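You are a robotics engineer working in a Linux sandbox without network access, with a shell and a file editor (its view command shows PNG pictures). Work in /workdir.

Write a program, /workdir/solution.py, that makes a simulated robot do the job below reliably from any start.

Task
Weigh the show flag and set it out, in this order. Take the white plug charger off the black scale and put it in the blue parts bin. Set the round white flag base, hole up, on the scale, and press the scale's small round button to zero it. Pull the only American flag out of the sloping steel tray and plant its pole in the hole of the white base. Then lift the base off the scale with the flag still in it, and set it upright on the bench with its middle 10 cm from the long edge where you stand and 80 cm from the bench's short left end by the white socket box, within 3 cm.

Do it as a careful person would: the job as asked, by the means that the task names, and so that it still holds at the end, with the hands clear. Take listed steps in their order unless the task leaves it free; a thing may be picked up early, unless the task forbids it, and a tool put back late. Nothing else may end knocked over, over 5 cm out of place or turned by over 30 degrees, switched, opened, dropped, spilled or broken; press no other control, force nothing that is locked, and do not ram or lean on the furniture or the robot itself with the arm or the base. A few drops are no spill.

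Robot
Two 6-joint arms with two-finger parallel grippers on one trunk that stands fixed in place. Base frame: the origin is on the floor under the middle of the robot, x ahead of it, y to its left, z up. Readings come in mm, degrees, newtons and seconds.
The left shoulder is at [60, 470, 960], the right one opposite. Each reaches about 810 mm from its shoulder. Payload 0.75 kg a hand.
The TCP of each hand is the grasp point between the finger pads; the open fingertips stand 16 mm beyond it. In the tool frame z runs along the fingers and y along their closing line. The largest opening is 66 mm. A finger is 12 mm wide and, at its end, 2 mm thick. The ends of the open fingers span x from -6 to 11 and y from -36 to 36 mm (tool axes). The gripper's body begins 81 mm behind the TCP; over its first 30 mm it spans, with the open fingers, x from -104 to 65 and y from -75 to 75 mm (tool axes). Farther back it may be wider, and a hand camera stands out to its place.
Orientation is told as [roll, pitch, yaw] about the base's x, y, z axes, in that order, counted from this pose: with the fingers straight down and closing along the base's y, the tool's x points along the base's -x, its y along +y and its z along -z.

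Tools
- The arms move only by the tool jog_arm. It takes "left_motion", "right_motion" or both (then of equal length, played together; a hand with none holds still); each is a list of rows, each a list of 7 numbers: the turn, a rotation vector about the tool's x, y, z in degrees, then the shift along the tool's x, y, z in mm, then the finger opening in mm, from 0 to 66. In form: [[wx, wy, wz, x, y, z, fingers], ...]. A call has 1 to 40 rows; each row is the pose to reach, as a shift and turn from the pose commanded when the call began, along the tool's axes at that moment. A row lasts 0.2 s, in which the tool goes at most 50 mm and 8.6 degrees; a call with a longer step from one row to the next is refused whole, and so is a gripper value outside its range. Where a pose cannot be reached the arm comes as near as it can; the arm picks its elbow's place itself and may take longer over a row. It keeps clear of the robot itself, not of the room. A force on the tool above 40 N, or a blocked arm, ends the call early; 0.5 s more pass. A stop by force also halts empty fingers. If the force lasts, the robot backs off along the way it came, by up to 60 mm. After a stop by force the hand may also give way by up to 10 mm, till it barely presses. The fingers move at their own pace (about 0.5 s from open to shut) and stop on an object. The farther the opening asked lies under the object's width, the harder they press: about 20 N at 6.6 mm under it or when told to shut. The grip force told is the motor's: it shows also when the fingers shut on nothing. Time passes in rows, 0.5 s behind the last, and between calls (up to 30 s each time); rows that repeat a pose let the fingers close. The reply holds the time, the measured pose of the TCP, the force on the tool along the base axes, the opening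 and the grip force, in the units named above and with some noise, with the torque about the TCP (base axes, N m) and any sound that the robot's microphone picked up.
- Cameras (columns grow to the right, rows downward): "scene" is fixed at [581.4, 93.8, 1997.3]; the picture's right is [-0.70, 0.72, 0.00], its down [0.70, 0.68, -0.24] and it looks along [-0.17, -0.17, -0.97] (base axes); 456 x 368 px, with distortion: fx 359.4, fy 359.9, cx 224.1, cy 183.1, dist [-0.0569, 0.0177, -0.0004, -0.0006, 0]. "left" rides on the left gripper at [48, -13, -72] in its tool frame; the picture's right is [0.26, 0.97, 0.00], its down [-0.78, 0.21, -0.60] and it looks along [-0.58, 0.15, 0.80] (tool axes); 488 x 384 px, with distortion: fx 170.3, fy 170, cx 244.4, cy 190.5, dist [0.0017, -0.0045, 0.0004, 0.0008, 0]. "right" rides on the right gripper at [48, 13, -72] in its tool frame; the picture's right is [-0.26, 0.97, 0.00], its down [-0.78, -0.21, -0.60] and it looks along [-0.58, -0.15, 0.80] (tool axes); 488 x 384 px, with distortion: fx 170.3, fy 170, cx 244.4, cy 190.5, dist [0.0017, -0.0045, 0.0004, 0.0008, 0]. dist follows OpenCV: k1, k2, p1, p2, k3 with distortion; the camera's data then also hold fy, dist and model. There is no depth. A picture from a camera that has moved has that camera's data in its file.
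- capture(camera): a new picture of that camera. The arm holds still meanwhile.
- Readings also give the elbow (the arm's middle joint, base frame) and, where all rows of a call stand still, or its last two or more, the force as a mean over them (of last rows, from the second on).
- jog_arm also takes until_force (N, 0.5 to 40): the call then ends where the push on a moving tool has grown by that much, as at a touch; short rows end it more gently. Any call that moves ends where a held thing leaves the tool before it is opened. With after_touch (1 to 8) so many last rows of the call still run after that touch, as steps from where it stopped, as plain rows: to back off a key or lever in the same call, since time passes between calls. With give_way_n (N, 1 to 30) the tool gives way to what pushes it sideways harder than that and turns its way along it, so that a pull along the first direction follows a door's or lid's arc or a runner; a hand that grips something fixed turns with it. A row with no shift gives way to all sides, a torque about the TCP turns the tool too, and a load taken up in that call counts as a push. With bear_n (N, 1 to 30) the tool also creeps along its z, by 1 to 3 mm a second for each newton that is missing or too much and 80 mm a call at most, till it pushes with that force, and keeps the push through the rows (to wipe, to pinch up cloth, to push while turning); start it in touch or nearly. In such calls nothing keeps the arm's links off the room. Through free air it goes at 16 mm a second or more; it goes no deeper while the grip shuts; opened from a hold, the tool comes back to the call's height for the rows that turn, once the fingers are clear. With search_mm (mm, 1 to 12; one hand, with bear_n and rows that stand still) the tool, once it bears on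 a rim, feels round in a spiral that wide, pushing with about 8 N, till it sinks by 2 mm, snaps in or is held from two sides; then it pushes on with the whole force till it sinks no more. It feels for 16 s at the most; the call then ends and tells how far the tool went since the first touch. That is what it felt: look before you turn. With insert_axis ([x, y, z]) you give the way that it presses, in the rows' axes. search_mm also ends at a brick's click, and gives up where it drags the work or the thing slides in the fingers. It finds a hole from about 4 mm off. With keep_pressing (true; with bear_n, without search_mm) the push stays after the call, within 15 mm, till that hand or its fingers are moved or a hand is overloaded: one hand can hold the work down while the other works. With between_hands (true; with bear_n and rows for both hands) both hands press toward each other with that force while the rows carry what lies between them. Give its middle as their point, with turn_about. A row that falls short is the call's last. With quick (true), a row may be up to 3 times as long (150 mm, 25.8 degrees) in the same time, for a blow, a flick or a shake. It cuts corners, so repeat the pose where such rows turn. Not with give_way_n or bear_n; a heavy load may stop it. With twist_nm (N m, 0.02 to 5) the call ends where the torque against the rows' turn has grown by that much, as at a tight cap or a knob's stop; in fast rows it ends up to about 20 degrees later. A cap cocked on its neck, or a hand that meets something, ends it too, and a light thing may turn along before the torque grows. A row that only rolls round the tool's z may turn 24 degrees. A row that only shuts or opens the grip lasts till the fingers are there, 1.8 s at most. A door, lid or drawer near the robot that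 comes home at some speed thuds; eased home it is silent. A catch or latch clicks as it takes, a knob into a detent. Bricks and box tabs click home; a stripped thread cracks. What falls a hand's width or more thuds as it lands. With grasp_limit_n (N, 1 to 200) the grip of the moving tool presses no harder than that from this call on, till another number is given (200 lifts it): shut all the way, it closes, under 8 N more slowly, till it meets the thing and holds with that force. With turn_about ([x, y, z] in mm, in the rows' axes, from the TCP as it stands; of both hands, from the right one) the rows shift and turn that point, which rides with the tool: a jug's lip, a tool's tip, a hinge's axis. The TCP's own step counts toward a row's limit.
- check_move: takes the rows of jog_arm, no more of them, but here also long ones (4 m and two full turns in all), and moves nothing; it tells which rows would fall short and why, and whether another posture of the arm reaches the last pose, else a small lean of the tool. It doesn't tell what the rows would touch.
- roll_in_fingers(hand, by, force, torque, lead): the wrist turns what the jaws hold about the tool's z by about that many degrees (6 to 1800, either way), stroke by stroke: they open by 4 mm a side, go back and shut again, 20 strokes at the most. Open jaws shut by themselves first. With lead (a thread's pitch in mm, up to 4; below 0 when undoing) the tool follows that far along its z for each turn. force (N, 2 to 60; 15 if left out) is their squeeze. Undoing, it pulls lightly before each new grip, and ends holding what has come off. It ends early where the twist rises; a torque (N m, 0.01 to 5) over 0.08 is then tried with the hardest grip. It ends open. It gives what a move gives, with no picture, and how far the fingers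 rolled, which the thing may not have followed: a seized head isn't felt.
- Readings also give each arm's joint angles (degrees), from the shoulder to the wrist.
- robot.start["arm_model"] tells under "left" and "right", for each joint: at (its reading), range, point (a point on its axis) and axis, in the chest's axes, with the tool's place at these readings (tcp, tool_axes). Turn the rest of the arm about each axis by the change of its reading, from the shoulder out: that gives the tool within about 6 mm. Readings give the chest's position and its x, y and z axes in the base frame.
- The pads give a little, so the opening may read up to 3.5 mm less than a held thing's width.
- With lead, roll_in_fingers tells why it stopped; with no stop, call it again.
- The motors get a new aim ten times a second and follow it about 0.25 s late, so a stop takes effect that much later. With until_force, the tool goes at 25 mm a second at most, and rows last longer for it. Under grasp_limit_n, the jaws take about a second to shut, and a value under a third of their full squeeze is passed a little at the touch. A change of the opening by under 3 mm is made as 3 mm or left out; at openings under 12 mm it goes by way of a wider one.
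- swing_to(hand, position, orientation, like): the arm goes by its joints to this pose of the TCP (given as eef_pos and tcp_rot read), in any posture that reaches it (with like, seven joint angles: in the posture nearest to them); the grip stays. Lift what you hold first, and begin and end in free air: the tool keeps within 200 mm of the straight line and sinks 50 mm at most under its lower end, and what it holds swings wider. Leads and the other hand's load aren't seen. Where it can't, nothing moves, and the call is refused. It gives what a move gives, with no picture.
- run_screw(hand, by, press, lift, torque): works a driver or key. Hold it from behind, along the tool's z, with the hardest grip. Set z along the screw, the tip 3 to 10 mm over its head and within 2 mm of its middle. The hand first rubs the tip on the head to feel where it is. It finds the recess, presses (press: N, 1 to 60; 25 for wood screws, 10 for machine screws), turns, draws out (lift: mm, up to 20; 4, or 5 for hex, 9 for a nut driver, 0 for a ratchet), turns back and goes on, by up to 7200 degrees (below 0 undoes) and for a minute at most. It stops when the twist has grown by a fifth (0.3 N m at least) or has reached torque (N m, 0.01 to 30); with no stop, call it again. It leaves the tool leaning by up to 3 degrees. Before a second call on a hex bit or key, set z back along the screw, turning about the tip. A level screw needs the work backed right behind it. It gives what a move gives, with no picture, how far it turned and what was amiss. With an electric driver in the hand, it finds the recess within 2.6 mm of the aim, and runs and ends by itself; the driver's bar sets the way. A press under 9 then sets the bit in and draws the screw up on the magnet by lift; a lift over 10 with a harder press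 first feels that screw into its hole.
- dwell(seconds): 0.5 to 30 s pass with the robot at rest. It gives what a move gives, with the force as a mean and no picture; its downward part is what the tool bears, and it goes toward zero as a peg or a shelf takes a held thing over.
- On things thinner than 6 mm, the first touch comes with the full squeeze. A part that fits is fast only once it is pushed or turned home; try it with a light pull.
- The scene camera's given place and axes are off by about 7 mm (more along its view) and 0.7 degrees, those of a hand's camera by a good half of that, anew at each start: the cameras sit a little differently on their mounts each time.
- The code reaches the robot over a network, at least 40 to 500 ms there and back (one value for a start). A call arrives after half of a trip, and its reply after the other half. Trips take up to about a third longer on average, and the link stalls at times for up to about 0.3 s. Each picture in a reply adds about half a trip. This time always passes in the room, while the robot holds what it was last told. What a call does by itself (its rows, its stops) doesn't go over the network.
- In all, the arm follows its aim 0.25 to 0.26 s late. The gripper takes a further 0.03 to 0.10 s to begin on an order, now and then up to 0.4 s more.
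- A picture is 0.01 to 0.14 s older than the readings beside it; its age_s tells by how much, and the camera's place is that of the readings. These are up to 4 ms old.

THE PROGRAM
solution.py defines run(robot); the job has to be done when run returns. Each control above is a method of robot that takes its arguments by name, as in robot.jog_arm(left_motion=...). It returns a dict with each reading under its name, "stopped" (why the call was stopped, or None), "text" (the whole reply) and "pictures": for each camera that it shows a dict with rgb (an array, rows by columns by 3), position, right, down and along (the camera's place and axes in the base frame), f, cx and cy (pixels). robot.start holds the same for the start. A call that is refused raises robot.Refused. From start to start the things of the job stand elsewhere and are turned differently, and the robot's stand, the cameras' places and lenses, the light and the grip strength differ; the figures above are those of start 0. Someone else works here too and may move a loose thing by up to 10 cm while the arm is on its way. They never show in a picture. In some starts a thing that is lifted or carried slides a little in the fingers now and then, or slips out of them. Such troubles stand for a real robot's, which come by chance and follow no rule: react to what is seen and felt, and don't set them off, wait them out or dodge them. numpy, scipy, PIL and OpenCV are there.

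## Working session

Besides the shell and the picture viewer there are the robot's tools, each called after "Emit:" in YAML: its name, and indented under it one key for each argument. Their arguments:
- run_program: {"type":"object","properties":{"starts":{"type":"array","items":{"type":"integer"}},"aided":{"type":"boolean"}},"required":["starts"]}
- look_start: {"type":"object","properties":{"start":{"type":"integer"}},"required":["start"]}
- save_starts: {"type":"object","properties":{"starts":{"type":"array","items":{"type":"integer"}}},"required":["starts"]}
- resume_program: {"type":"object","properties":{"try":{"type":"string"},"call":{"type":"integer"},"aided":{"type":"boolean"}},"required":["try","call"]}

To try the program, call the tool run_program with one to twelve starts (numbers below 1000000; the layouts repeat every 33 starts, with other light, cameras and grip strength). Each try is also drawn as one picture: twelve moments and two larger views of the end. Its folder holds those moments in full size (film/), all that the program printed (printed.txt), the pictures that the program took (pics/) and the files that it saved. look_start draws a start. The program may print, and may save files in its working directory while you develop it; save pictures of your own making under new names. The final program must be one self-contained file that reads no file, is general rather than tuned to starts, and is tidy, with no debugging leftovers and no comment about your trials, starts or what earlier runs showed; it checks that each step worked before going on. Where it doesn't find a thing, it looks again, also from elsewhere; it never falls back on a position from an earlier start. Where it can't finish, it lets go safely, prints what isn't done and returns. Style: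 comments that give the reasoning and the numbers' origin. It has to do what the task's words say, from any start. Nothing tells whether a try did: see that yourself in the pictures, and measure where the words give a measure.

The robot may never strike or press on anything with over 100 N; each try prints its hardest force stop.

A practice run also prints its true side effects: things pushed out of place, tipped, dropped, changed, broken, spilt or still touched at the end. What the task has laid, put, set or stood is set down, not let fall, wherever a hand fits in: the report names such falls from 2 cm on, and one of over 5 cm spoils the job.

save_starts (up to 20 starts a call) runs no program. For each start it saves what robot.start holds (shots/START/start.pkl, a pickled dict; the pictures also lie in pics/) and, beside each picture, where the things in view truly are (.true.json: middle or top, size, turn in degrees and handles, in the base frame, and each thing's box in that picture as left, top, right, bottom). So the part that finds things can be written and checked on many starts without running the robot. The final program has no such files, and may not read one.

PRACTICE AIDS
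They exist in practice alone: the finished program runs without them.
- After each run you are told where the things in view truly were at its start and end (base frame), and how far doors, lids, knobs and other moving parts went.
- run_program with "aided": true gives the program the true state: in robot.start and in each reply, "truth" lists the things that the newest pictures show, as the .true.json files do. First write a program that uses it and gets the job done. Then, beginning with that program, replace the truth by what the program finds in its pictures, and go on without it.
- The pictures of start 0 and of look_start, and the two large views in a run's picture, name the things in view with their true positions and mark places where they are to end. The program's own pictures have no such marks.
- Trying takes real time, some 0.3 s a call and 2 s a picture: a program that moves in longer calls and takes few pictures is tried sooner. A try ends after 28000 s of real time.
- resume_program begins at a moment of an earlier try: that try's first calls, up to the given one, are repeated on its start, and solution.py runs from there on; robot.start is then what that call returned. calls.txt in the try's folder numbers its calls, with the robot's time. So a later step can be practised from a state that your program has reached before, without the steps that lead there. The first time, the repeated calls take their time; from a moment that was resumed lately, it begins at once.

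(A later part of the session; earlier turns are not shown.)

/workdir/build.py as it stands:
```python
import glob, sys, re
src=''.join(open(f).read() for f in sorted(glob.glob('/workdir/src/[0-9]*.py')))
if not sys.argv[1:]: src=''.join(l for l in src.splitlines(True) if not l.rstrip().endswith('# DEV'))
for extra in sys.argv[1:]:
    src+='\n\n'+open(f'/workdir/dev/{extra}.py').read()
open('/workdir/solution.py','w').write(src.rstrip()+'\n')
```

Emit:
run_program:
  starts: [2000,2001,2002,2003,2004,2005,2006,2007,2008,2009,2010,2011]

```text
start 2000: the program ran to its end; ended at 492 s after 219 calls; force stops 0; side effects: none; picture: runs/057_start2000/film.png
truly, at the start (base frame, mm): plug charger middle [619.0, 170.0, 820.0], turned 90.0 degrees; parts bin middle [662.0, 305.0, 822.0], turned -96.0 degrees; flag desk stand middle [549.0, -69.0, 806.0], turned -29.0 degrees; kitchen scale pan top [647.0, 150.0, 808.0], turned -90.0 degrees; kitchen scale tare button middle [543.0, 95.0, 809.0], slid to -0.0 (shut 0.0, open 2.0); small american flag middle [589.0, -330.0, 1082.0], turned -57.0 degrees; white stand's hole top [549.0, -69.0, 797.0], turned -29.0 degrees; demo bench top [760.0, 110.0, 790.0], turned 90.0 degrees; flag cloth middle [550.0, -378.0, 1110.0], its own corners [[591.0, -336.0, 1093.0], [513.0, -411.0, 1035.0], [478.0, -347.0, 1094.0], [590.0, -360.0, 1191.0]], 41% lying open; locating pin middle [574.0, -468.0, 951.0], turned 90.0 degrees; locating pin middle [574.0, -484.0, 947.0], turned 90.0 degrees; locating pin middle [574.0, -500.0, 943.0], turned 90.0 degrees; locating pin middle [574.0, -516.0, 939.0], turned 90.0 degrees; locating pin middle [607.0, -404.0, 968.0], turned 90.0 degrees; sponge bowl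 middle [460.0, 525.0, 815.0], turned 90.0 degrees; degreaser spray middle [460.0, 700.0, 925.0], turned -70.0 degrees
truly, at the end (base frame, mm): plug charger middle [659.0, 300.0, 810.0], turned 109.0 degrees; parts bin middle [662.0, 305.0, 822.0], turned -96.0 degrees; flag desk stand middle [484.0, -3.0, 806.0], turned 6.0 degrees; kitchen scale pan top [647.0, 150.0, 808.0], turned -90.0 degrees; kitchen scale tare button middle [543.0, 95.0, 809.0], slid to -0.0 (shut 0.0, open 2.0); small american flag middle [489.0, -7.0, 937.0], turned 55.0 degrees; white stand's hole top [484.0, -3.0, 797.0], turned 6.0 degrees; demo bench top [760.0, 110.0, 790.0], turned 90.0 degrees; degreaser spray middle [460.0, 700.0, 925.0], turned -70.0 degrees
truly, parts that move: kitchen scale tare button slides from 0 (shut) to 2 (open) mm: -0 at the start, -0 to 1.9 on the way, -0 at the end; degreaser spray trigger turns from 0 (shut) to 20 (open) degrees: -0 at the start, -0 to -0 on the way, -0 at the end; turntable plate turns from 0 (shut) to 360 (open) degrees: 0.3 at the start, 0.3 to 0.3 on the way, 0.3 at the end
The job is done.

start 2001: the program ran to its end; ended at 562 s after 237 calls; force stops 0; side effects: none; picture: runs/057_start2001/film.png
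truly, at the start (base frame, mm): plug charger middle [527.0, 20.0, 820.0], turned 90.0 degrees; parts bin middle [460.0, 199.0, 822.0], turned 116.0 degrees; flag desk stand middle [448.0, -218.0, 806.0], turned -17.0 degrees; kitchen scale pan top [555.0, 0.0, 808.0], turned -90.0 degrees; kitchen scale tare button middle [451.0, -55.0, 809.0], slid to -0.0 (shut 0.0, open 2.0); small american flag middle [539.0, -480.0, 1082.0], turned -57.0 degrees; white stand's hole top [448.0, -218.0, 797.0], turned -17.0 degrees; demo bench top [710.0, -40.0, 790.0], turned 90.0 degrees; degreaser spray trigger middle [397.0, 584.0, 1015.0], turned to -0.0 degrees (shut 0.0, open 20.0); degreaser spray middle [410.0, 550.0, 925.0], turned -70.0 degrees; sponge bowl middle [410.0, 375.0, 815.0], turned 90.0 degrees; flag cloth middle [500.0, -528.0, 1110.0], its own corners [[541.0, -486.0, 1093.0], [463.0, -561.0, 1035.0], [428.0, -497.0, 1094.0], [540.0, -510.0, 1191.0]], 41% lying open; display turntable plug middle [605.0, 579.0, 880.0], turned 0.0 degrees
truly, at the end (base frame, mm): plug charger middle [463.0, 213.0, 812.0], turned 112.0 degrees; parts bin middle [460.0, 199.0, 822.0], turned 116.0 degrees; flag desk stand middle [435.0, -154.0, 806.0], turned 65.0 degrees; kitchen scale pan top [555.0, 0.0, 808.0], turned -90.0 degrees; kitchen scale tare button middle [451.0, -55.0, 809.0], slid to -0.0 (shut 0.0, open 2.0); small american flag middle [437.0, -160.0, 937.0], turned 6.0 degrees; white stand's hole top [435.0, -154.0, 797.0], turned 65.0 degrees; demo bench top [710.0, -40.0, 790.0], turned 90.0 degrees; degreaser spray middle [410.0, 550.0, 925.0], turned -70.0 degrees; flag cloth middle [448.0, -209.0, 969.0], its own corners [[442.0, -160.0, 949.0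], [465.0, -258.0, 896.0], [383.0, -242.0, 939.0], [443.0, -166.0, 1050.0]], 48% lying open
truly, parts that move: kitchen scale tare button slides from 0 (shut) to 2 (open) mm: -0 at the start, -0 to 2 on the way, -0 at the end; degreaser spray trigger turns from 0 (shut) to 20 (open) degrees: -0 at the start, -0 to -0 on the way, -0 at the end; turntable plate turns from 0 (shut) to 360 (open) degrees: 0.3 at the start, 0.3 to 0.3 on the way, 0.3 at the end
Setback: the charger has been moved.
The job is done.

start 2002: the program ran to its end; ended at 491 s after 214 calls; force stops 0; side effects: none; picture: runs/057_start2002/film.png
truly, at the start (base frame, mm): plug charger middle [486.0, 170.0, 820.0], turned 90.0 degrees; parts bin middle [454.0, 336.0, 822.0], turned 168.0 degrees; flag desk stand middle [548.0, -63.0, 806.0], turned -101.0 degrees; kitchen scale pan top [514.0, 150.0, 808.0], turned -90.0 degrees; kitchen scale tare button middle [410.0, 95.0, 809.0], slid to -0.0 (shut 0.0, open 2.0); small american flag middle [589.0, -330.0, 1082.0], turned -57.0 degrees; white stand's hole top [548.0, -63.0, 797.0], turned -101.0 degrees; demo bench top [760.0, 110.0, 790.0], turned 90.0 degrees; flag cloth middle [550.0, -378.0, 1110.0], its own corners [[591.0, -336.0, 1093.0], [513.0, -411.0, 1035.0], [478.0, -347.0, 1094.0], [590.0, -360.0, 1191.0]], 41% lying open; locating pin middle [574.0, -468.0, 951.0], turned 90.0 degrees; locating pin middle [574.0, -484.0, 947.0], turned 90.0 degrees; locating pin middle [574.0, -500.0, 943.0], turned 90.0 degrees; locating pin middle [607.0, -404.0, 968.0], turned 90.0 degrees; degreaser spray middle [460.0, 700.0, 925.0], turned -70.0 degrees; sponge bowl middle [460.0, 525.0, 815.0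], turned 90.0 degrees; nut middle [437.0, 360.0, 798.0], turned -102.0 degrees
truly, at the end (base frame, mm): plug charger middle [441.0, 333.0, 809.0], turned 170.0 degrees; parts bin middle [454.0, 336.0, 822.0], turned 168.0 degrees; flag desk stand middle [483.0, -8.0, 806.0], turned -81.0 degrees; kitchen scale pan top [514.0, 150.0, 808.0], turned -90.0 degrees; kitchen scale tare button middle [410.0, 95.0, 809.0], slid to -0.0 (shut 0.0, open 2.0); small american flag middle [488.0, -11.0, 937.0], turned 29.0 degrees; white stand's hole top [483.0, -8.0, 797.0], turned -81.0 degrees; demo bench top [760.0, 110.0, 790.0], turned 90.0 degrees; degreaser spray middle [460.0, 700.0, 925.0], turned -70.0 degrees
truly, parts that move: kitchen scale tare button slides from 0 (shut) to 2 (open) mm: -0 at the start, -0 to 2 on the way, -0 at the end; degreaser spray trigger turns from 0 (shut) to 20 (open) degrees: -0 at the start, -0 to -0 on the way, -0 at the end; turntable plate turns from 0 (shut) to 360 (open) degrees: 0.3 at the start, 0.3 to 0.3 on the way, 0.3 at the end
Setback: the base has been moved.
The job is done.

start 2003: the program ran to its end; ended at 703 s after 315 calls; force stops 0; side effects: none; picture: runs/057_start2003/film.png
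truly, at the start (base frame, mm): plug charger middle [525.0, -80.0, 820.0], turned 90.0 degrees; parts bin middle [499.0, 96.0, 822.0], turned 11.0 degrees; flag desk stand middle [633.0, -308.0, 806.0], turned -5.0 degrees; kitchen scale pan top [553.0, -100.0, 808.0], turned -90.0 degrees; small american flag middle [539.0, -580.0, 1082.0], turned -57.0 degrees; white stand's hole top [633.0, -308.0, 797.0], turned -5.0 degrees; demo bench top [710.0, -140.0, 790.0], turned 90.0 degrees; degreaser spray trigger middle [397.0, 484.0, 1015.0], turned to -0.0 degrees (shut 0.0, open 20.0); degreaser spray middle [410.0, 450.0, 925.0], turned -70.0 degrees; flag cloth middle [500.0, -628.0, 1110.0], its own corners [[541.0, -586.0, 1093.0], [463.0, -661.0, 1035.0], [428.0, -597.0, 1094.0], [540.0, -610.0, 1191.0]], 41% lying open; display turntable plug middle [605.0, 479.0, 880.0], turned 0.0 degrees; sponge bowl middle [410.0, 275.0, 815.0], turned 90.0 degrees
truly, at the end (base frame, mm): plug charger middle [514.0, 94.0, 815.0], turned 12.0 degrees; parts bin middle [499.0, 96.0, 822.0], turned 11.0 degrees; flag desk stand middle [433.0, -251.0, 806.0], turned -25.0 degrees; kitchen scale pan top [553.0, -100.0, 808.0], turned -90.0 degrees; kitchen scale tare button middle [449.0, -155.0, 809.0], slid to -0.0 (shut 0.0, open 2.0); small american flag middle [435.0, -257.0, 937.0], turned 11.0 degrees; white stand's hole top [433.0, -251.0, 797.0], turned -25.0 degrees; demo bench top [710.0, -140.0, 790.0], turned 90.0 degrees; flag cloth middle [448.0, -304.0, 969.0], its own corners [[440.0, -256.0, 949.0], [466.0, -351.0, 895.0], [384.0, -338.0, 939.0], [441.0, -262.0, 1050.0]], 48% lying open; degreaser spray middle [410.0, 450.0, 925.0], turned -70.0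 degrees
truly, parts that move: degreaser spray trigger turns from 0 (shut) to 20 (open) degrees: -0 at the start, -0 to -0 on the way, -0 at the end; kitchen scale tare button slides from 0 (shut) to 2 (open) mm: -0 at the start, -0 to 2 on the way, -0 at the end; turntable plate turns from 0 (shut) to 360 (open) degrees: 0.3 at the start, 0.3 to 0.3 on the way, 0.3 at the end
Setback: the bin is not to be seen.
Setback: the fingers shut to 25 mm, not on the charger.
Setback: the charger has been moved.
The job is done.

start 2004: the program ran to its end; ended at 447 s after 197 calls; force stops 0; side effects: none; picture: runs/057_start2004/film.png
truly, at the start (base frame, mm): plug charger middle [537.0, 20.0, 820.0], turned 90.0 degrees; parts bin middle [508.0, 184.0, 822.0], turned 93.0 degrees; flag desk stand middle [637.0, -223.0, 806.0], turned 19.0 degrees; kitchen scale pan top [565.0, 0.0, 808.0], turned -90.0 degrees; small american flag middle [539.0, -480.0, 1082.0], turned -57.0 degrees; white stand's hole top [637.0, -223.0, 797.0], turned 19.0 degrees; demo bench top [710.0, -40.0, 790.0], turned 90.0 degrees; degreaser spray trigger middle [397.0, 584.0, 1015.0], turned to -0.0 degrees (shut 0.0, open 20.0); degreaser spray middle [410.0, 550.0, 925.0], turned -70.0 degrees; flag cloth middle [500.0, -528.0, 1110.0], its own corners [[541.0, -486.0, 1093.0], [463.0, -561.0, 1035.0], [428.0, -497.0, 1094.0], [540.0, -510.0, 1191.0]], 41% lying open; sponge bowl middle [410.0, 375.0, 815.0], turned 90.0 degrees; display turntable plug middle [605.0, 579.0, 880.0], turned 0.0 degrees
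truly, at the end (base frame, mm): plug charger middle [507.0, 194.0, 814.0], turned 95.0 degrees; parts bin middle [508.0, 184.0, 822.0], turned 93.0 degrees; flag desk stand middle [434.0, -154.0, 806.0], turned 19.0 degrees; kitchen scale pan top [565.0, 0.0, 808.0], turned -90.0 degrees; kitchen scale tare button middle [461.0, -55.0, 809.0], slid to -0.0 (shut 0.0, open 2.0); small american flag middle [434.0, -158.0, 937.0], turned 6.0 degrees; white stand's hole top [434.0, -154.0, 797.0], turned 19.0 degrees; demo bench top [710.0, -40.0, 790.0], turned 90.0 degrees; degreaser spray middle [410.0, 550.0, 925.0], turned -70.0 degrees; flag cloth middle [443.0, -206.0, 970.0], its own corners [[438.0, -158.0, 949.0], [460.0, -256.0, 897.0], [378.0, -237.0, 940.0], [439.0, -163.0, 1051.0]], 48% lying open
truly, parts that move: degreaser spray trigger turns from 0 (shut) to 20 (open) degrees: -0 at the start, -0 to -0 on the way, -0 at the end; kitchen scale tare button slides from 0 (shut) to 2 (open) mm: -0 at the start, -0 to 2 on the way, -0 at the end; turntable plate turns from 0 (shut) to 360 (open) degrees: 0.3 at the start, 0.3 to 0.3 on the way, 0.3 at the end
The job is done.

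start 2005: the program ran to its end; ended at 646 s after 244 calls; force stops 0; side effects: none; picture: runs/057_start2005/film.png
truly, at the start (base frame, mm): plug charger middle [533.0, 20.0, 820.0], turned 90.0 degrees; parts bin middle [463.0, 193.0, 822.0], turned -115.0 degrees; flag desk stand middle [602.0, -235.0, 806.0], turned 67.0 degrees; kitchen scale pan top [561.0, 0.0, 808.0], turned -90.0 degrees; kitchen scale tare button middle [457.0, -55.0, 809.0], slid to -0.0 (shut 0.0, open 2.0); small american flag middle [539.0, -480.0, 1082.0], turned -57.0 degrees; white stand's hole top [602.0, -235.0, 797.0], turned 67.0 degrees; demo bench top [710.0, -40.0, 790.0], turned 90.0 degrees; degreaser spray trigger middle [397.0, 584.0, 1015.0], turned to -0.0 degrees (shut 0.0, open 20.0); degreaser spray middle [410.0, 550.0, 925.0], turned -70.0 degrees; flag cloth middle [500.0, -528.0, 1110.0], its own corners [[541.0, -486.0, 1093.0], [463.0, -561.0, 1035.0], [428.0, -497.0, 1094.0], [540.0, -510.0, 1191.0]], 41% lying open; sponge bowl middle [410.0, 375.0, 815.0], turned 90.0 degrees
truly, at the end (base frame, mm): plug charger middle [449.0, 187.0, 812.0], turned -125.0 degrees; parts bin middle [463.0, 193.0, 822.0], turned -115.0 degrees; flag desk stand middle [437.0, -153.0, 806.0], turned 70.0 degrees; kitchen scale pan top [561.0, 0.0, 808.0], turned -90.0 degrees; kitchen scale tare button middle [457.0, -55.0, 809.0], slid to -0.0 (shut 0.0, open 2.0); small american flag middle [439.0, -158.0, 937.0], turned 7.0 degrees; white stand's hole top [437.0, -153.0, 797.0], turned 70.0 degrees; demo bench top [710.0, -40.0, 790.0], turned 90.0 degrees; degreaser spray middle [410.0, 550.0, 925.0], turned -70.0 degrees; flag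 cloth middle [451.0, -207.0, 970.0], its own corners [[444.0, -158.0, 949.0], [469.0, -256.0, 897.0], [387.0, -241.0, 940.0], [446.0, -164.0, 1050.0]], 49% lying open
truly, parts that move: kitchen scale tare button slides from 0 (shut) to 2 (open) mm: -0 at the start, -0 to 2 on the way, -0 at the end; degreaser spray trigger turns from 0 (shut) to 20 (open) degrees: -0 at the start, -0 to -0 on the way, -0 at the end; turntable plate turns from 0 (shut) to 360 (open) degrees: 0.3 at the start, 0.3 to 0.3 on the way, 0.3 at the end
Setback: the charger has been moved.
Setback: the charger has been moved.
The job is done.

start 2006: the program ran to its end; ended at 490 s after 221 calls; force stops 0; side effects: none; picture: runs/057_start2006/film.png
truly, at the start (base frame, mm): plug charger middle [530.0, 230.0, 820.0], turned 90.0 degrees; parts bin middle [480.0, 360.0, 822.0], turned -90.0 degrees; flag desk stand middle [480.0, 20.0, 806.0], turned -23.0 degrees; kitchen scale pan top [558.0, 210.0, 808.0], turned -90.0 degrees; kitchen scale tare button middle [454.0, 155.0, 809.0], slid to -0.0 (shut 0.0, open 2.0); small american flag middle [589.0, -330.0, 1082.0], turned -57.0 degrees; white stand's hole top [480.0, 20.0, 797.0], turned -23.0 degrees; demo bench top [760.0, 110.0, 790.0], turned 90.0 degrees; flag cloth middle [550.0, -378.0, 1110.0], its own corners [[591.0, -336.0, 1093.0], [513.0, -411.0, 1035.0], [478.0, -347.0, 1094.0], [590.0, -360.0, 1191.0]], 41% lying open; locating pin middle [574.0, -468.0, 951.0], turned 90.0 degrees; locating pin middle [574.0, -484.0, 947.0], turned 90.0 degrees; locating pin middle [607.0, -404.0, 968.0], turned 90.0 degrees
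truly, at the end (base frame, mm): plug charger middle [484.0, 363.0, 815.0], turned 93.0 degrees; parts bin middle [480.0, 360.0, 822.0], turned -90.0 degrees; flag desk stand middle [485.0, -4.0, 806.0], turned -33.0 degrees; kitchen scale pan top [558.0, 210.0, 808.0], turned -90.0 degrees; kitchen scale tare button middle [454.0, 155.0, 809.0], slid to -0.0 (shut 0.0, open 2.0); small american flag middle [491.0, -3.0, 937.0], turned 98.0 degrees; white stand's hole top [485.0, -4.0, 797.0], turned -33.0 degrees; demo bench top [760.0, 110.0, 790.0], turned 90.0 degrees
truly, parts that move: kitchen scale tare button slides from 0 (shut) to 2 (open) mm: -0 at the start, -0 to 2 on the way, -0 at the end; degreaser spray trigger turns from 0 (shut) to 20 (open) degrees: -0 at the start, -0 to -0 on the way, -0 at the end; turntable plate turns from 0 (shut) to 360 (open) degrees: 0.3 at the start, 0.3 to 0.3 on the way, 0.3 at the end
The job is done.

start 2007: the program ran to its end; ended at 672 s after 276 calls; force stops 0; side effects: none; picture: runs/057_start2007/film.png
truly, at the start (base frame, mm): plug charger middle [530.0, 120.0, 820.0], turned 90.0 degrees; parts bin middle [476.0, 249.0, 822.0], turned 88.0 degrees; flag desk stand middle [564.0, -164.0, 806.0], turned 27.0 degrees; kitchen scale pan top [558.0, 100.0, 808.0], turned -90.0 degrees; kitchen scale tare button middle [454.0, 45.0, 809.0], slid to -0.0 (shut 0.0, open 2.0); small american flag middle [589.0, -430.0, 1082.0], turned -57.0 degrees; white stand's hole top [564.0, -164.0, 797.0], turned 27.0 degrees; demo bench top [760.0, 10.0, 790.0], turned 90.0 degrees; degreaser spray middle [460.0, 600.0, 925.0], turned -70.0 degrees; flag cloth middle [550.0, -478.0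, 1110.0], its own corners [[591.0, -436.0, 1093.0], [513.0, -511.0, 1035.0], [478.0, -447.0, 1094.0], [590.0, -460.0, 1191.0]], 41% lying open; sponge bowl middle [460.0, 425.0, 815.0], turned 90.0 degrees; washer middle [452.0, 272.0, 795.0], turned 178.0 degrees
truly, at the end (base frame, mm): plug charger middle [474.0, 263.0, 810.0], turned 89.0 degrees; parts bin middle [476.0, 249.0, 822.0], turned 88.0 degrees; flag desk stand middle [483.0, -103.0, 806.0], turned 64.0 degrees; kitchen scale pan top [558.0, 100.0, 808.0], turned -90.0 degrees; small american flag middle [485.0, -109.0, 937.0], turned -9.0 degrees; white stand's hole top [483.0, -103.0, 797.0], turned 64.0 degrees; demo bench top [760.0, 10.0, 790.0], turned 90.0 degrees
truly, parts that move: kitchen scale tare button slides from 0 (shut) to 2 (open) mm: -0 at the start, -0 to 1.1 on the way, -0 at the end; degreaser spray trigger turns from 0 (shut) to 20 (open) degrees: -0 at the start, -0 to -0 on the way, -0 at the end; turntable plate turns from 0 (shut) to 360 (open) degrees: 0.4 at the start, 0.4 to 0.4 on the way, 0.4 at the end
Setback: left arm: stopped in row 7 (left hand): the held thing left the tool; the commanded pose is now the measured one.
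Setback: the charger has been moved.
The job is done.

start 2008: the program ran to its end; ended at 437 s after 196 calls; force stops 0; side effects: none; picture: runs/057_start2008/film.png
truly, at the start (base frame, mm): plug charger middle [594.0, -180.0, 820.0], turned 90.0 degrees; parts bin middle [505.0, -38.0, 822.0], turned 96.0 degrees; flag desk stand middle [581.0, -366.0, 806.0], turned 173.0 degrees; kitchen scale pan top [622.0, -200.0, 808.0], turned -90.0 degrees; kitchen scale tare button middle [518.0, -255.0, 809.0], slid to -0.0 (shut 0.0, open 2.0); small american flag middle [539.0, -680.0, 1082.0], turned -57.0 degrees; white stand's hole top [581.0, -366.0, 797.0], turned 173.0 degrees; demo bench top [710.0, -240.0, 790.0], turned 90.0 degrees; degreaser spray middle [410.0, 350.0, 925.0], turned -70.0 degrees; lid middle [400.0, 670.0, 818.0], turned 100.0 degrees; display turntable plug middle [605.0, 379.0, 880.0], turned 0.0 degrees; flag cloth middle [500.0, -728.0, 1110.0], its own corners [[541.0, -686.0, 1093.0], [463.0, -761.0, 1035.0], [428.0, -697.0, 1094.0], [540.0, -710.0, 1191.0]], 41% lying open
truly, at the end (base frame, mm): plug charger middle [499.0, -25.0, 813.0], turned 95.0 degrees; parts bin middle [505.0, -38.0, 822.0], turned 96.0 degrees; flag desk stand middle [439.0, -358.0, 806.0], turned 134.0 degrees; kitchen scale pan top [622.0, -200.0, 808.0], turned -90.0 degrees; kitchen scale tare button middle [518.0, -255.0, 809.0], slid to -0.0 (shut 0.0, open 2.0); small american flag middle [445.0, -358.0, 937.0], turned 67.0 degrees; white stand's hole top [439.0, -358.0, 797.0], turned 134.0 degrees; demo bench top [710.0, -240.0, 790.0], turned 90.0 degrees; flag cloth middle [492.0, -374.0, 970.0],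 its own corners [[447.0, -354.0, 949.0], [543.0, -385.0, 897.0], [487.0, -447.0, 941.0], [453.0, -355.0, 1050.0]], 48% lying open
truly, parts that move: kitchen scale tare button slides from 0 (shut) to 2 (open) mm: -0 at the start, -0 to 2 on the way, -0 at the end; turntable plate turns from 0 (shut) to 360 (open) degrees: 0.3 at the start, 0.3 to 0.3 on the way, 0.3 at the end; degreaser spray trigger turns from 0 (shut) to 20 (open) degrees: -0 at the start, -0 to -0 on the way, -0 at the end; button slides from 0 (shut) to 2 (open) mm: -0 at the start, -0 to -0 on the way, -0 at the end
The job is done.

start 2009: the program ran to its end; ended at 433 s after 205 calls; force stops 0; side effects: none; picture: runs/057_start2009/film.png
truly, at the start (base frame, mm): plug charger middle [530.0, 7.0, 820.0], turned 90.0 degrees; parts bin middle [480.0, 137.0, 822.0], turned -90.0 degrees; flag desk stand middle [507.0, -175.0, 806.0], turned -177.0 degrees; kitchen scale pan top [558.0, -13.0, 808.0], turned -90.0 degrees; kitchen scale tare button middle [454.0, -68.0, 809.0], slid to -0.0 (shut 0.0, open 2.0); small american flag middle [589.0, -530.0, 1082.0], turned -57.0 degrees; white stand's hole top [507.0, -175.0, 797.0], turned -177.0 degrees; demo bench top [760.0, -90.0, 790.0], turned 90.0 degrees; degreaser spray trigger middle [447.0, 534.0, 1015.0], turned to -0.0 degrees (shut 0.0, open 20.0); degreaser spray middle [460.0, 500.0, 925.0], turned -70.0 degrees; flag cloth middle [550.0, -578.0, 1110.0], its own corners [[591.0, -536.0, 1093.0], [513.0, -611.0, 1035.0], [478.0, -547.0, 1094.0], [590.0, -560.0, 1191.0]], 41% lying open; sponge bowl middle [460.0, 325.0, 815.0], turned 90.0 degrees
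truly, at the end (base frame, mm): plug charger middle [485.0, 142.0, 815.0], turned 74.0 degrees; parts bin middle [480.0, 137.0, 822.0], turned -90.0 degrees; flag desk stand middle [483.0, -200.0, 806.0], turned 138.0 degrees; kitchen scale pan top [558.0, -13.0, 808.0], turned -90.0 degrees; kitchen scale tare button middle [454.0, -68.0, 809.0], slid to -0.0 (shut 0.0, open 2.0); small american flag middle [483.0, -207.0, 937.0], turned 11.0 degrees; white stand's hole top [483.0, -200.0, 797.0], turned 138.0 degrees; demo bench top [760.0, -90.0, 790.0], turned 90.0 degrees; degreaser spray trigger middle [447.0, 534.0, 1015.0], turned to -0.0 degrees (shut 0.0, open 20.0); degreaser spray middle [460.0, 500.0, 925.0], turned -70.0 degrees; flag cloth middle [496.0, -255.0, 969.0], its own corners [[487.0, -207.0, 949.0], [517.0, -302.0, 896.0], [434.0, -291.0, 938.0], [487.0, -213.0, 1051.0]], 48% lying open
truly, parts that move: kitchen scale tare button slides from 0 (shut) to 2 (open) mm: -0 at the start, -0 to 1.9 on the way, -0 at the end; degreaser spray trigger turns from 0 (shut) to 20 (open) degrees: -0 at the start, -0 to -0 on the way, -0 at the end; turntable plate turns from 0 (shut) to 360 (open) degrees: 0.3 at the start, 0.3 to 0.3 on the way, 0.3 at the end
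The job is done.

start 2010: the program ran to its end; ended at 459 s after 191 calls; force stops 0; side effects: none; picture: runs/057_start2010/film.png
truly, at the start (base frame, mm): plug charger middle [499.0, -30.0, 820.0], turned 90.0 degrees; parts bin middle [473.0, 151.0, 822.0], turned -104.0 degrees; flag desk stand middle [649.0, -199.0, 806.0], turned -161.0 degrees; kitchen scale pan top [527.0, -50.0, 808.0], turned -90.0 degrees; kitchen scale tare button middle [423.0, -105.0, 809.0], slid to -0.0 (shut 0.0, open 2.0); small american flag middle [589.0, -530.0, 1082.0], turned -57.0 degrees; white stand's hole top [649.0, -199.0, 797.0], turned -161.0 degrees; demo bench top [760.0, -90.0, 790.0], turned 90.0 degrees; degreaser spray trigger middle [447.0, 534.0, 1015.0], turned to -0.0 degrees (shut 0.0, open 20.0); degreaser spray middle [460.0, 500.0, 925.0], turned -70.0 degrees; sponge bowl middle [460.0, 325.0, 815.0], turned 90.0 degrees
truly, at the end (base frame, mm): plug charger middle [477.0, 152.0, 815.0], turned 77.0 degrees; parts bin middle [473.0, 151.0, 822.0], turned -104.0 degrees; flag desk stand middle [492.0, -204.0, 806.0], turned 169.0 degrees; kitchen scale pan top [527.0, -50.0, 808.0], turned -90.0 degrees; kitchen scale tare button middle [423.0, -105.0, 809.0], slid to -0.0 (shut 0.0, open 2.0); small american flag middle [495.0, -209.0, 937.0], turned 7.0 degrees; white stand's hole top [492.0, -204.0, 797.0], turned 169.0 degrees; demo bench top [760.0, -90.0, 790.0], turned 90.0 degrees; flag cloth middle [506.0, -257.0, 970.0], its own corners [[500.0, -209.0, 949.0], [521.0, -306.0, 896.0], [440.0, -289.0, 941.0], [502.0, -214.0, 1050.0]], 47% lying open
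truly, parts that move: kitchen scale tare button slides from 0 (shut) to 2 (open) mm: -0 at the start, -0 to 2 on the way, -0 at the end; degreaser spray trigger turns from 0 (shut) to 20 (open) degrees: -0 at the start, -0 to -0 on the way, -0 at the end; turntable plate turns from 0 (shut) to 360 (open) degrees: 0.3 at the start, 0.3 to 0.3 on the way, 0.3 at the end
The job is done.

start 2011: the program ran to its end; ended at 592 s after 287 calls; force stops 0; side effects: none; picture: runs/057_start2011/film.png
truly, at the start (base frame, mm): plug charger middle [480.0, 85.0, 820.0], turned 90.0 degrees; parts bin middle [420.0, 223.0, 822.0], turned 94.0 degrees; flag desk stand middle [440.0, -210.0, 806.0], turned 26.0 degrees; kitchen scale pan top [508.0, 65.0, 808.0], turned -90.0 degrees; kitchen scale tare button middle [404.0, 10.0, 809.0], slid to -0.0 (shut 0.0, open 2.0); small american flag middle [539.0, -480.0, 1082.0], turned -57.0 degrees; white stand's hole top [440.0, -210.0, 797.0], turned 26.0 degrees; demo bench top [710.0, -40.0, 790.0], turned 90.0 degrees; degreaser spray trigger middle [397.0, 584.0, 1015.0], turned to -0.0 degrees (shut 0.0, open 20.0); flag cloth middle [500.0, -528.0, 1110.0], its own corners [[541.0, -486.0, 1093.0], [463.0, -561.0, 1035.0], [428.0, -497.0, 1094.0], [540.0, -510.0, 1191.0]], 41% lying open; degreaser spray middle [410.0, 550.0, 925.0], turned -70.0 degrees; sponge bowl middle [410.0, 375.0, 815.0], turned 90.0 degrees
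truly, at the end (base frame, mm): plug charger middle [415.0, 236.0, 813.0], turned 93.0 degrees; parts bin middle [421.0, 223.0, 822.0], turned 95.0 degrees; flag desk stand middle [438.0, -155.0, 806.0], turned 62.0 degrees; kitchen scale pan top [508.0, 65.0, 808.0], turned -90.0 degrees; kitchen scale tare button middle [404.0, 10.0, 809.0], slid to -0.0 (shut 0.0, open 2.0); small american flag middle [440.0, -161.0, 937.0], turned 16.0 degrees; white stand's hole top [438.0, -155.0, 797.0], turned 62.0 degrees; demo bench top [710.0, -40.0, 790.0], turned 90.0 degrees; degreaser spray middle [410.0, 550.0, 925.0], turned -70.0 degrees; flag cloth middle [455.0, -206.0, 969.0], its own corners [[444.0, -160.0, 949.0], [476.0, -252.0, 895.0], [393.0, -244.0, 938.0], [446.0, -166.0, 1051.0]], 47% lying open
truly, parts that move: kitchen scale tare button slides from 0 (shut) to 2 (open) mm: -0 at the start, -0 to 1.5 on the way, -0 at the end; degreaser spray trigger turns from 0 (shut) to 20 (open) degrees: -0 at the start, -0 to -0 on the way, -0 at the end; turntable plate turns from 0 (shut) to 360 (open) degrees: 0.3 at the start, 0.3 to 0.3 on the way, 0.3 at the end
Setback: the pole does not go into the hole.
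Setback: the pole does not go into the hole.
Setback: right arm: stopped in row 18 (right hand): the held thing left the tool; the commanded pose is now the measured one.
The job is done.
```

```bash
cd /workdir && cp solution.py bak/solution_057.py && ls runs/057_start2011 runs/057_start2011/film && python - <<'E'
import numpy as np
# start: bench top xy, base xy at the end, charger xy, bin xy
R={2000:(760,110,484,-3,659,300,662,305),2001:(710,-40,435,-154,463,213,460,199),2002:(760,110,483,-8,441,333,454,336),2003:(710,-140,433,-251,514,94,499,96),2004:(710,-40,434,-154,507,194,508,184),2005:(710,-40,437,-153,449,187,463,193),2006:(760,110,485,-4,484,363,480,360),2007:(760,10,483,-103,474,263,476,249),2008:(710,-240,439,-358,499,-25,505,-38),2009:(760,-90,483,-200,485,142,480,137),2010:(760,-90,492,-204,477,152,473,151),2011:(710,-40,438,-155,415,236,421,223)}
for s,r in R.items(): print(s,'base off goal %.1f mm'%np.hypot(r[2]-(r[0]-275),r[3]-(r[1]-115)),' charger off bin middle %.0f mm'%np.hypot(r[4]-r[6],r[5]-r[7]))
E
awk '{printf "%s:%s:%s ", $1, $2, substr($4,1,3)} NR%14==0{print ""}' runs/057_start2011/calls.txt | tail -14; ls runs/057_start2011/pics | tail -75 | grep png | tr '\n' ' '
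```

```text
runs/057_start2011:
calls.txt
film
film.png
pics
printed.txt
solution.py

runs/057_start2011/film:
00_0s.png
01_29s.png
02_67s.png
03_113s.png
04_170s.png
05_199s.png
06_257s.png
07_290s.png
08_397s.png
09_506s.png
10_535s.png
11_592s.png
2000 base off goal 2.2 mm  charger off bin middle 6 mm
2001 base off goal 1.0 mm  charger off bin middle 14 mm
2002 base off goal 3.6 mm  charger off bin middle 13 mm
2003 base off goal 4.5 mm  charger off bin middle 15 mm
2004 base off goal 1.4 mm  charger off bin middle 10 mm
2005 base off goal 2.8 mm  charger off bin middle 15 mm
2006 base off goal 1.0 mm  charger off bin middle 5 mm
2007 base off goal 2.8 mm  charger off bin middle 14 mm
2008 base off goal 5.0 mm  charger off bin middle 14 mm
2009 base off goal 5.4 mm  charger off bin middle 7 mm
2010 base off goal 7.1 mm  charger off bin middle 4 mm
2011 base off goal 3.0 mm  charger off bin middle 14 mm
99:272.7:jog 100:273.7:jog 101:275.5:jog 102:276.7:jog 103:278.8:jog 104:278.9:cap 105:287.6:jog 106:289.6:jog 107:289.6:cap 108:289.8:cap 109:291.5:jog 110:292.7:jog 111:294.0:jog 112:295.0:jog 
113:296.4:jog 114:297.8:jog 115:301.4:jog 116:301.4:cap 117:303.7:jog 118:303.8:cap 119:303.9:cap 120:311.2:jog 121:312.2:jog 122:319.6:jog 123:319.6:cap 124:319.7:cap 125:324.0:jog 126:325.2:jog 
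127:326.1:jog 128:327.1:jog 129:328.1:jog 130:329.6:jog 131:330.4:swi 132:332.1:jog 133:334.6:dwe 134:334.7:cap 135:334.8:cap 136:342.5:jog 137:346.9:jog 138:349.9:jog 139:350.0:cap 140:351.0:jog 
141:355.8:jog 142:359.8:jog 143:359.9:cap 144:362.1:jog 145:363.1:jog 146:364.1:jog 147:365.1:jog 148:367.1:jog 149:368.1:jog 150:369.0:jog 151:370.0:jog 152:371.0:jog 153:372.1:jog 154:373.3:jog 
155:374.5:jog 156:375.7:jog 157:376.9:jog 158:378.9:jog 159:379.1:cap 160:384.4:jog 161:390.8:jog 162:395.1:jog 163:395.2:cap 164:397.0:jog 165:397.8:jog 166:404.1:jog 167:404.8:jog 168:404.9:cap 
169:405.0:cap 170:407.4:jog 171:407.5:cap 172:409.8:jog 173:410.5:jog 174:410.6:cap 175:410.7:cap 176:413.1:jog 177:413.2:cap 178:415.4:jog 179:416.2:jog 180:416.3:cap 181:416.4:cap 182:418.7:jog 
183:418.8:cap 184:419.6:jog 185:419.7:cap 186:426.0:jog 187:427.3:jog 188:427.4:cap 189:429.0:jog 190:429.8:jog 191:436.1:jog 192:436.8:jog 193:436.9:cap 194:437.0:cap 195:439.4:jog 196:442.4:jog 
197:442.5:cap 198:445.8:jog 199:447.8:jog 200:448.5:jog 201:448.6:cap 202:448.7:cap 203:451.1:jog 204:451.1:cap 205:452.8:jog 206:453.6:jog 207:453.7:cap 208:453.8:cap 209:455.6:jog 210:455.6:cap 
211:456.5:jog 212:456.5:cap 213:462.8:jog 214:464.2:jog 215:464.3:cap 216:465.9:jog 217:466.7:jog 218:472.9:jog 219:473.7:jog 220:473.7:cap 221:473.9:cap 222:476.2:jog 223:476.3:cap 224:480.0:jog 
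225:480.8:jog 226:480.8:cap 227:481.0:cap 228:486.7:jog 229:487.7:jog 230:488.7:jog 231:489.7:jog 232:490.7:jog 233:491.7:jog 234:492.6:jog 235:493.8:jog 236:494.8:jog 237:495.8:jog 238:496.7:jog 
239:496.8:cap 240:496.9:cap 241:498.0:jog 242:501.4:jog 243:505.9:dwe 244:506.0:cap 245:506.1:cap 246:511.8:jog 247:512.8:jog 248:514.6:jog 249:514.7:cap 250:514.8:cap 251:516.9:jog 252:517.8:jog 
253:519.8:jog 254:520.8:jog 255:522.0:jog 256:524.0:jog 257:524.0:cap 258:528.7:jog 259:529.5:jog 260:530.3:swi 261:531.3:jog 262:534.5:jog 263:534.5:cap 264:536.6:jog 265:536.7:cap 266:543.2:jog 
267:543.2:cap 268:549.9:jog 269:550.9:jog 270:553.1:jog 271:553.2:cap 272:553.3:cap 273:555.4:jog 274:556.4:jog 275:558.1:jog 276:559.3:jog 277:561.3:jog 278:561.4:cap 279:569.3:jog 280:570.9:jog 
281:572.3:jog 282:573.3:jog 283:576.5:jog 284:576.5:cap 285:580.6:jog 286:587.4:jog 287:592.3:jog 203_right.png 204_left.png 206_left.png 209_right.png 210_left.png 213_left.png 215_scene.png 218_right.png 223_right.png 224_left.png 228_left.png 232_right.png 233_left.png 235_left.png 238_right.png 239_left.png 241_left.png 243_scene.png 246_right.png 251_right.png 252_left.png 254_left.png 258_right.png 259_left.png 271_right.png 272_left.png 276_left.png 277_scene.png 281_right.png 282_scene.png 289_right.png 295_scene.png 297_right.png 299_left.png 303_right.png 304_scene.png 310_right.png 316_right.png 
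```

View /workdir/runs/057_start2011/film.png

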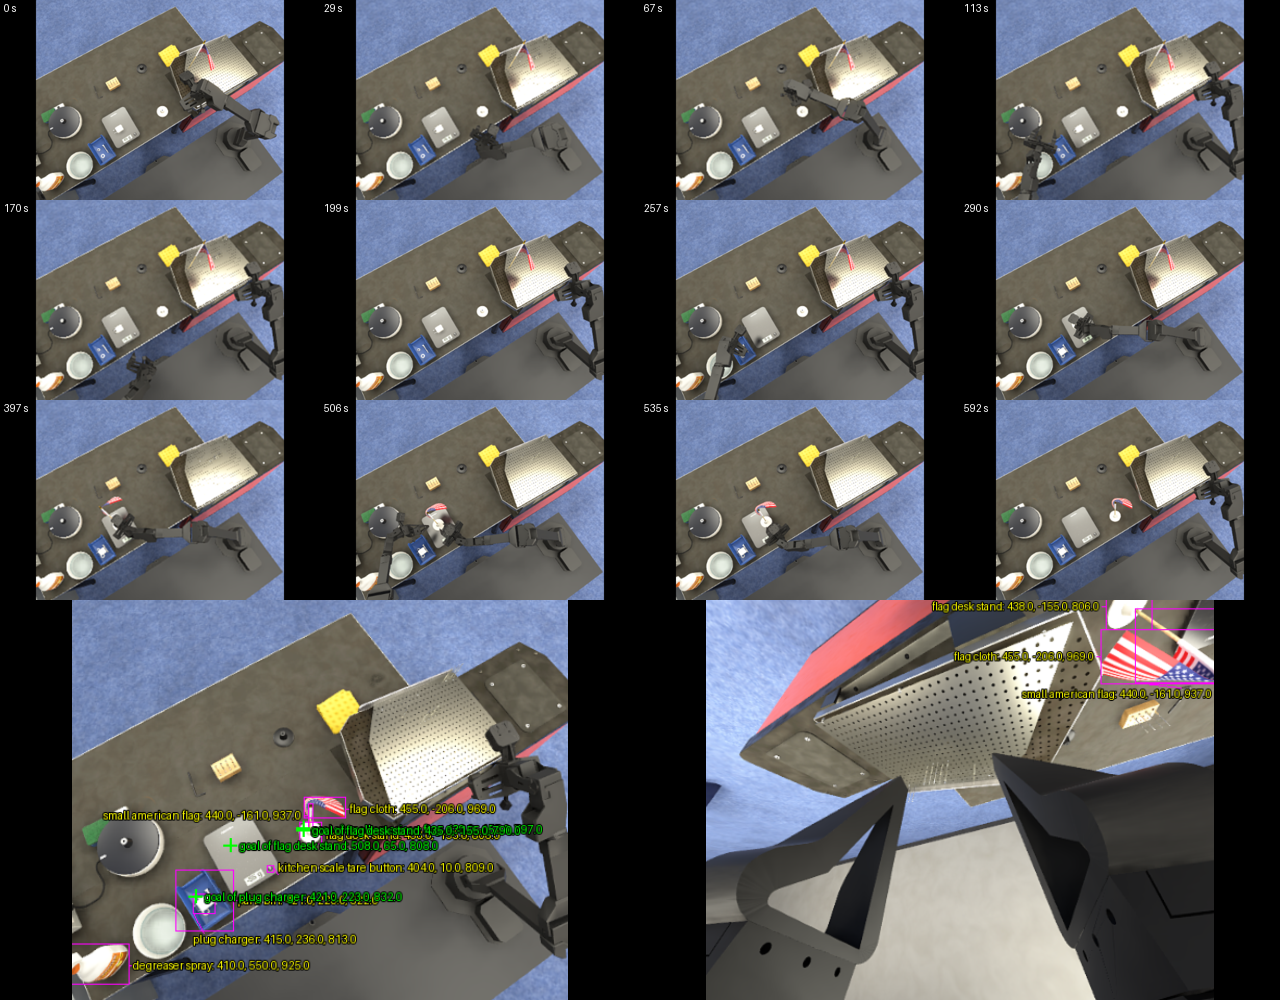

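```bash
cd /workdir && python build.py state log && grep -n "def sight_hub" -A48 src/35_find.py && grep -n "def sight_pole" -A75 src/35_find.py
```

```text
294:def sight_hub(view, base):
295-    """The ray from the camera to the middle of the hub's top, if that is within 10 mm of its place; or None."""
296-    across = unit(np.cross(UP, pos(base) - view.eye))
297-    base, share = max((fit_hub(view, shift(aside * across) @ base) for aside in (0, -5, 5)), key=lambda fit: fit[1])
298-    return pos(base) + HUB_HEIGHT * UP - view.eye if share > 0.42 else None     # false fits stay under 0.4
299-
300-
301-def has_tipped(view, base, tool):
302-    """Whether a held base has tipped between the fingers: its disc then stands out much better at another angle."""
303-    pivot, angles, contrasts = tool @ shift([4, 0, 9]), np.arange(-40, 61, 4), []
304-    for pose in pivot @ turn("y", angles) @ inverse(pivot) @ base:
305-        spots, outward = silhouette(slab(71, 71, 35.5, 0, 6), pos(inverse(pose) @ view.pose), 60)
306-        inner, outer = lightness(view.look_up(np.array([apply(pose, spots + k * outward) for k in (-3, 3)])))
307-        contrasts.append(np.nan_to_num(np.clip(2 * (inner - outer), -1, 1)).mean())
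308-    return max(contrasts) > np.compress(np.abs(angles) <= 8, contrasts).max() + 0.25    # glare makes up to 0.15
309-
310-
311-def foot_height(view, flag):
312-    """How far up the flag's own axis a view shows the pole to begin, or NaN.
313-
314-    From there on the colour is more like the pole's, as seen just above, than like that beside it.
315-    """
316-    heights = np.arange(-40, 30, 0.5)
317-    sight = unit(pos(flag) - view.eye)
318-    across = unit(np.cross(flag[:3, 2], sight))
319-    points = apply(flag, heights[:, None] * UP)[:, None] + np.outer([-0.8, 0, 0.8], across)
320-    middle, one, other = (np.stack([3 * yellowness(colours), blueness(colours), 0.7 * lightness(colours)], -1).mean(1)
321-                          for colours in pole_and_sides(view, points, across))
322-    seen = np.flatnonzero(np.isfinite(middle + one + other).all(1))
323-    if len(seen) < 40:
324-        return np.nan
325-    unlike_pole = np.linalg.norm(middle - np.median(middle[seen[-24:]], 0), axis=1)
326-    unlike_sides = np.minimum(*(np.linalg.norm(middle - side, axis=1) for side in (one, other)))
327-    evidence = ((unlike_sides - unlike_pole) / (unlike_sides + unlike_pole + 0.1))[seen]
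328-    start = int(np.argmax(np.cumsum(evidence[::-1])[::-1]))
329-    if start < 6 or evidence[start:].mean() < 0.2:
330-        return np.nan
331-    steepness = abs(sight @ flag[:3, 2])        # seen aslant, the round end seems to reach farther
332-    return heights[seen[start]] + 0.7 * POLE_WIDTH / 2 * steepness / np.sqrt(1 - steepness ** 2)
333-
334-
222:def sight_pole(view, flag, span, search):
223-    """Where a view shows the bare pole between two heights, within search mm of its expected place.
224-
225-    Returns the direction across the pole in that view and two points on it, or None.
226-    """
227-    heights = np.arange(*span, 2.0)
228-    heights = heights[view.sees(apply(flag, heights[:, None] * UP))]
229-    if len(heights) < 6:
230-        return None
231-    spine, shares = apply(flag, heights[:, None] * UP), (heights - heights[0]) / np.ptp(heights)
232-    across = unit(np.cross(flag[:3, 2], spine[0] - view.eye))
233-
234-    def strip(step, limit):
235-        return spine[:, None] + np.arange(-limit, limit + 1)[:, None] * step * across
236-
237-    # First roughly, as yellower and mostly lighter than what is beside it; then finely by its two edges.
238-    middle, *sides = pole_and_sides(view, strip(0.7, int(search / 0.7)), across)
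239-    contrast = yellowness(middle - sides) + 0.2 * np.clip(lightness(middle - sides), 0, 0.5)
240-    columns, share = best_line(np.clip(contrast.min(0) / 0.14, 0, 1), shares, 0.2 * np.ptp(heights))
241-    if share < 0.42:        # chance lines score about 0.1, and seldom over 0.3
242-        return None
243-    spine = spine + 0.7 * columns[:, None] * across
244-    points, half_pixel = strip(0.08, 15), 0.6 * view.project(spine[0])[1] / view.focal[0] * across
245-    edges = [np.linalg.norm(view.look_up(points + rim + half_pixel) - view.look_up(points + rim - half_pixel), axis=-1)
246-             for rim in (POLE_WIDTH / 2 * across, -POLE_WIDTH / 2 * across)]
247-    columns, _ = best_line(sum(edge / (edge.max(1, keepdims=True) + 0.1) for edge in edges), shares, np.ptp(heights))
248-    return across, (spine + 0.08 * columns[:, None] * across)[[0, -1]]
249-
250-
251-def fit_pole(views, flag, span, search, lean):
252-    """The flag's pose from views of its pole, and the number of views that show it.
253-
254-    It is expected within search mm and about lean degrees; what the views leave open stays as it was.
255-    """
256-    for reach in (search, 3):
257-        sightings = [seen for view in views if (seen := sight_pole(view, flag, span, reach))]
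258-        # Unknowns: the sideways shift at the span's two ends, in the flag's own x and y.
259-        # A sighting is good to 0.4 mm, which sets the weight of what was expected.
260-        expected = np.array([[1, 1] / np.float64(search), [1, -1] / np.radians(lean * np.diff(span))])
261-        effect, offset = [0.4 * np.kron(expected, np.eye(2))], [np.zeros(4)]
262-        for across, points in sightings:
263-            across, points = across @ flag[:3, :3], apply(inverse(flag), points)
264-            share = (points[:, 2:] - span[0]) / (span[1] - span[0])
265-            effect.append(np.c_[(1 - share) * across[:2], share * across[:2]])
266-            offset.append(points @ across)
267-        shifts = np.linalg.lstsq(np.vstack(effect), np.concatenate(offset), rcond=None)[0]
268-        low, high = np.c_[shifts.reshape(2, 2), span]
269-        flag = flag @ shift(low) @ swivel(np.degrees(np.cross(UP, unit(high - low)))) @ shift(-span[0] * UP)
270-    return flag, len(sightings)
271-
272-
273-def fit_hub(view, base):
274-    """Shifts the base across a view till its outlines lie on edges; tells the share of them that then do.
275-
276-    Those of disc, hub and hole all count, since glare may wash out any of them.
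277-    """
278-    across = unit(np.cross(UP, pos(base) - view.eye))
279-    parts = ((slab(71, 71, 35.5, 0, 6), 1), (np.vstack([slab(26, 26, 13, 7), slab(19, 19, 9.5, HUB_HEIGHT)]), 0),
280-             (slab(HOLE_WIDTH, HOLE_WIDTH, HOLE_WIDTH / 2, HUB_HEIGHT), -1))
281-    for search in (6, 2, 1):
282-        edges = [edge_offsets(view, brightness, base, points, sign, search) for points, sign in parts]
283-        owner = np.repeat(np.eye(3), [len(part) for part in edges], 0)
284-        outward, offset, size = (np.vstack(edges)[:, k] for k in (slice(3, 6), 6, 7))
285-        # Unknowns: the shift sideways and upward, and how far blur and bloom widen each outline.
286-        effect = np.c_[outward @ across, outward[:, 2], owner * size[:, None]]
287-        noise = np.hypot(0.15, 0.3 * size) * (owner @ [1.5, 1, 2])
288-        change, miss = robust_fit(effect, offset, noise, [0.01, 0.01, 3, 3, 3], 2 * search)
289-        base = shift(change[0] * across + change[1] * UP) @ base
290-    shares = owner.T @ (np.abs(miss) < 1.5) / np.maximum(owner.sum(0), 12)
291-    return base, shares @ [0.4, 0.4, 0.2]       # any dark speck passes for the hole
292-
293-
294-def sight_hub(view, base):
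295-    """The ray from the camera to the middle of the hub's top, if that is within 10 mm of its place; or None."""
296-    across = unit(np.cross(UP, pos(base) - view.eye))
297-    base, share = max((fit_hub(view, shift(aside * across) @ base) for aside in (0, -5, 5)), key=lambda fit: fit[1])
```

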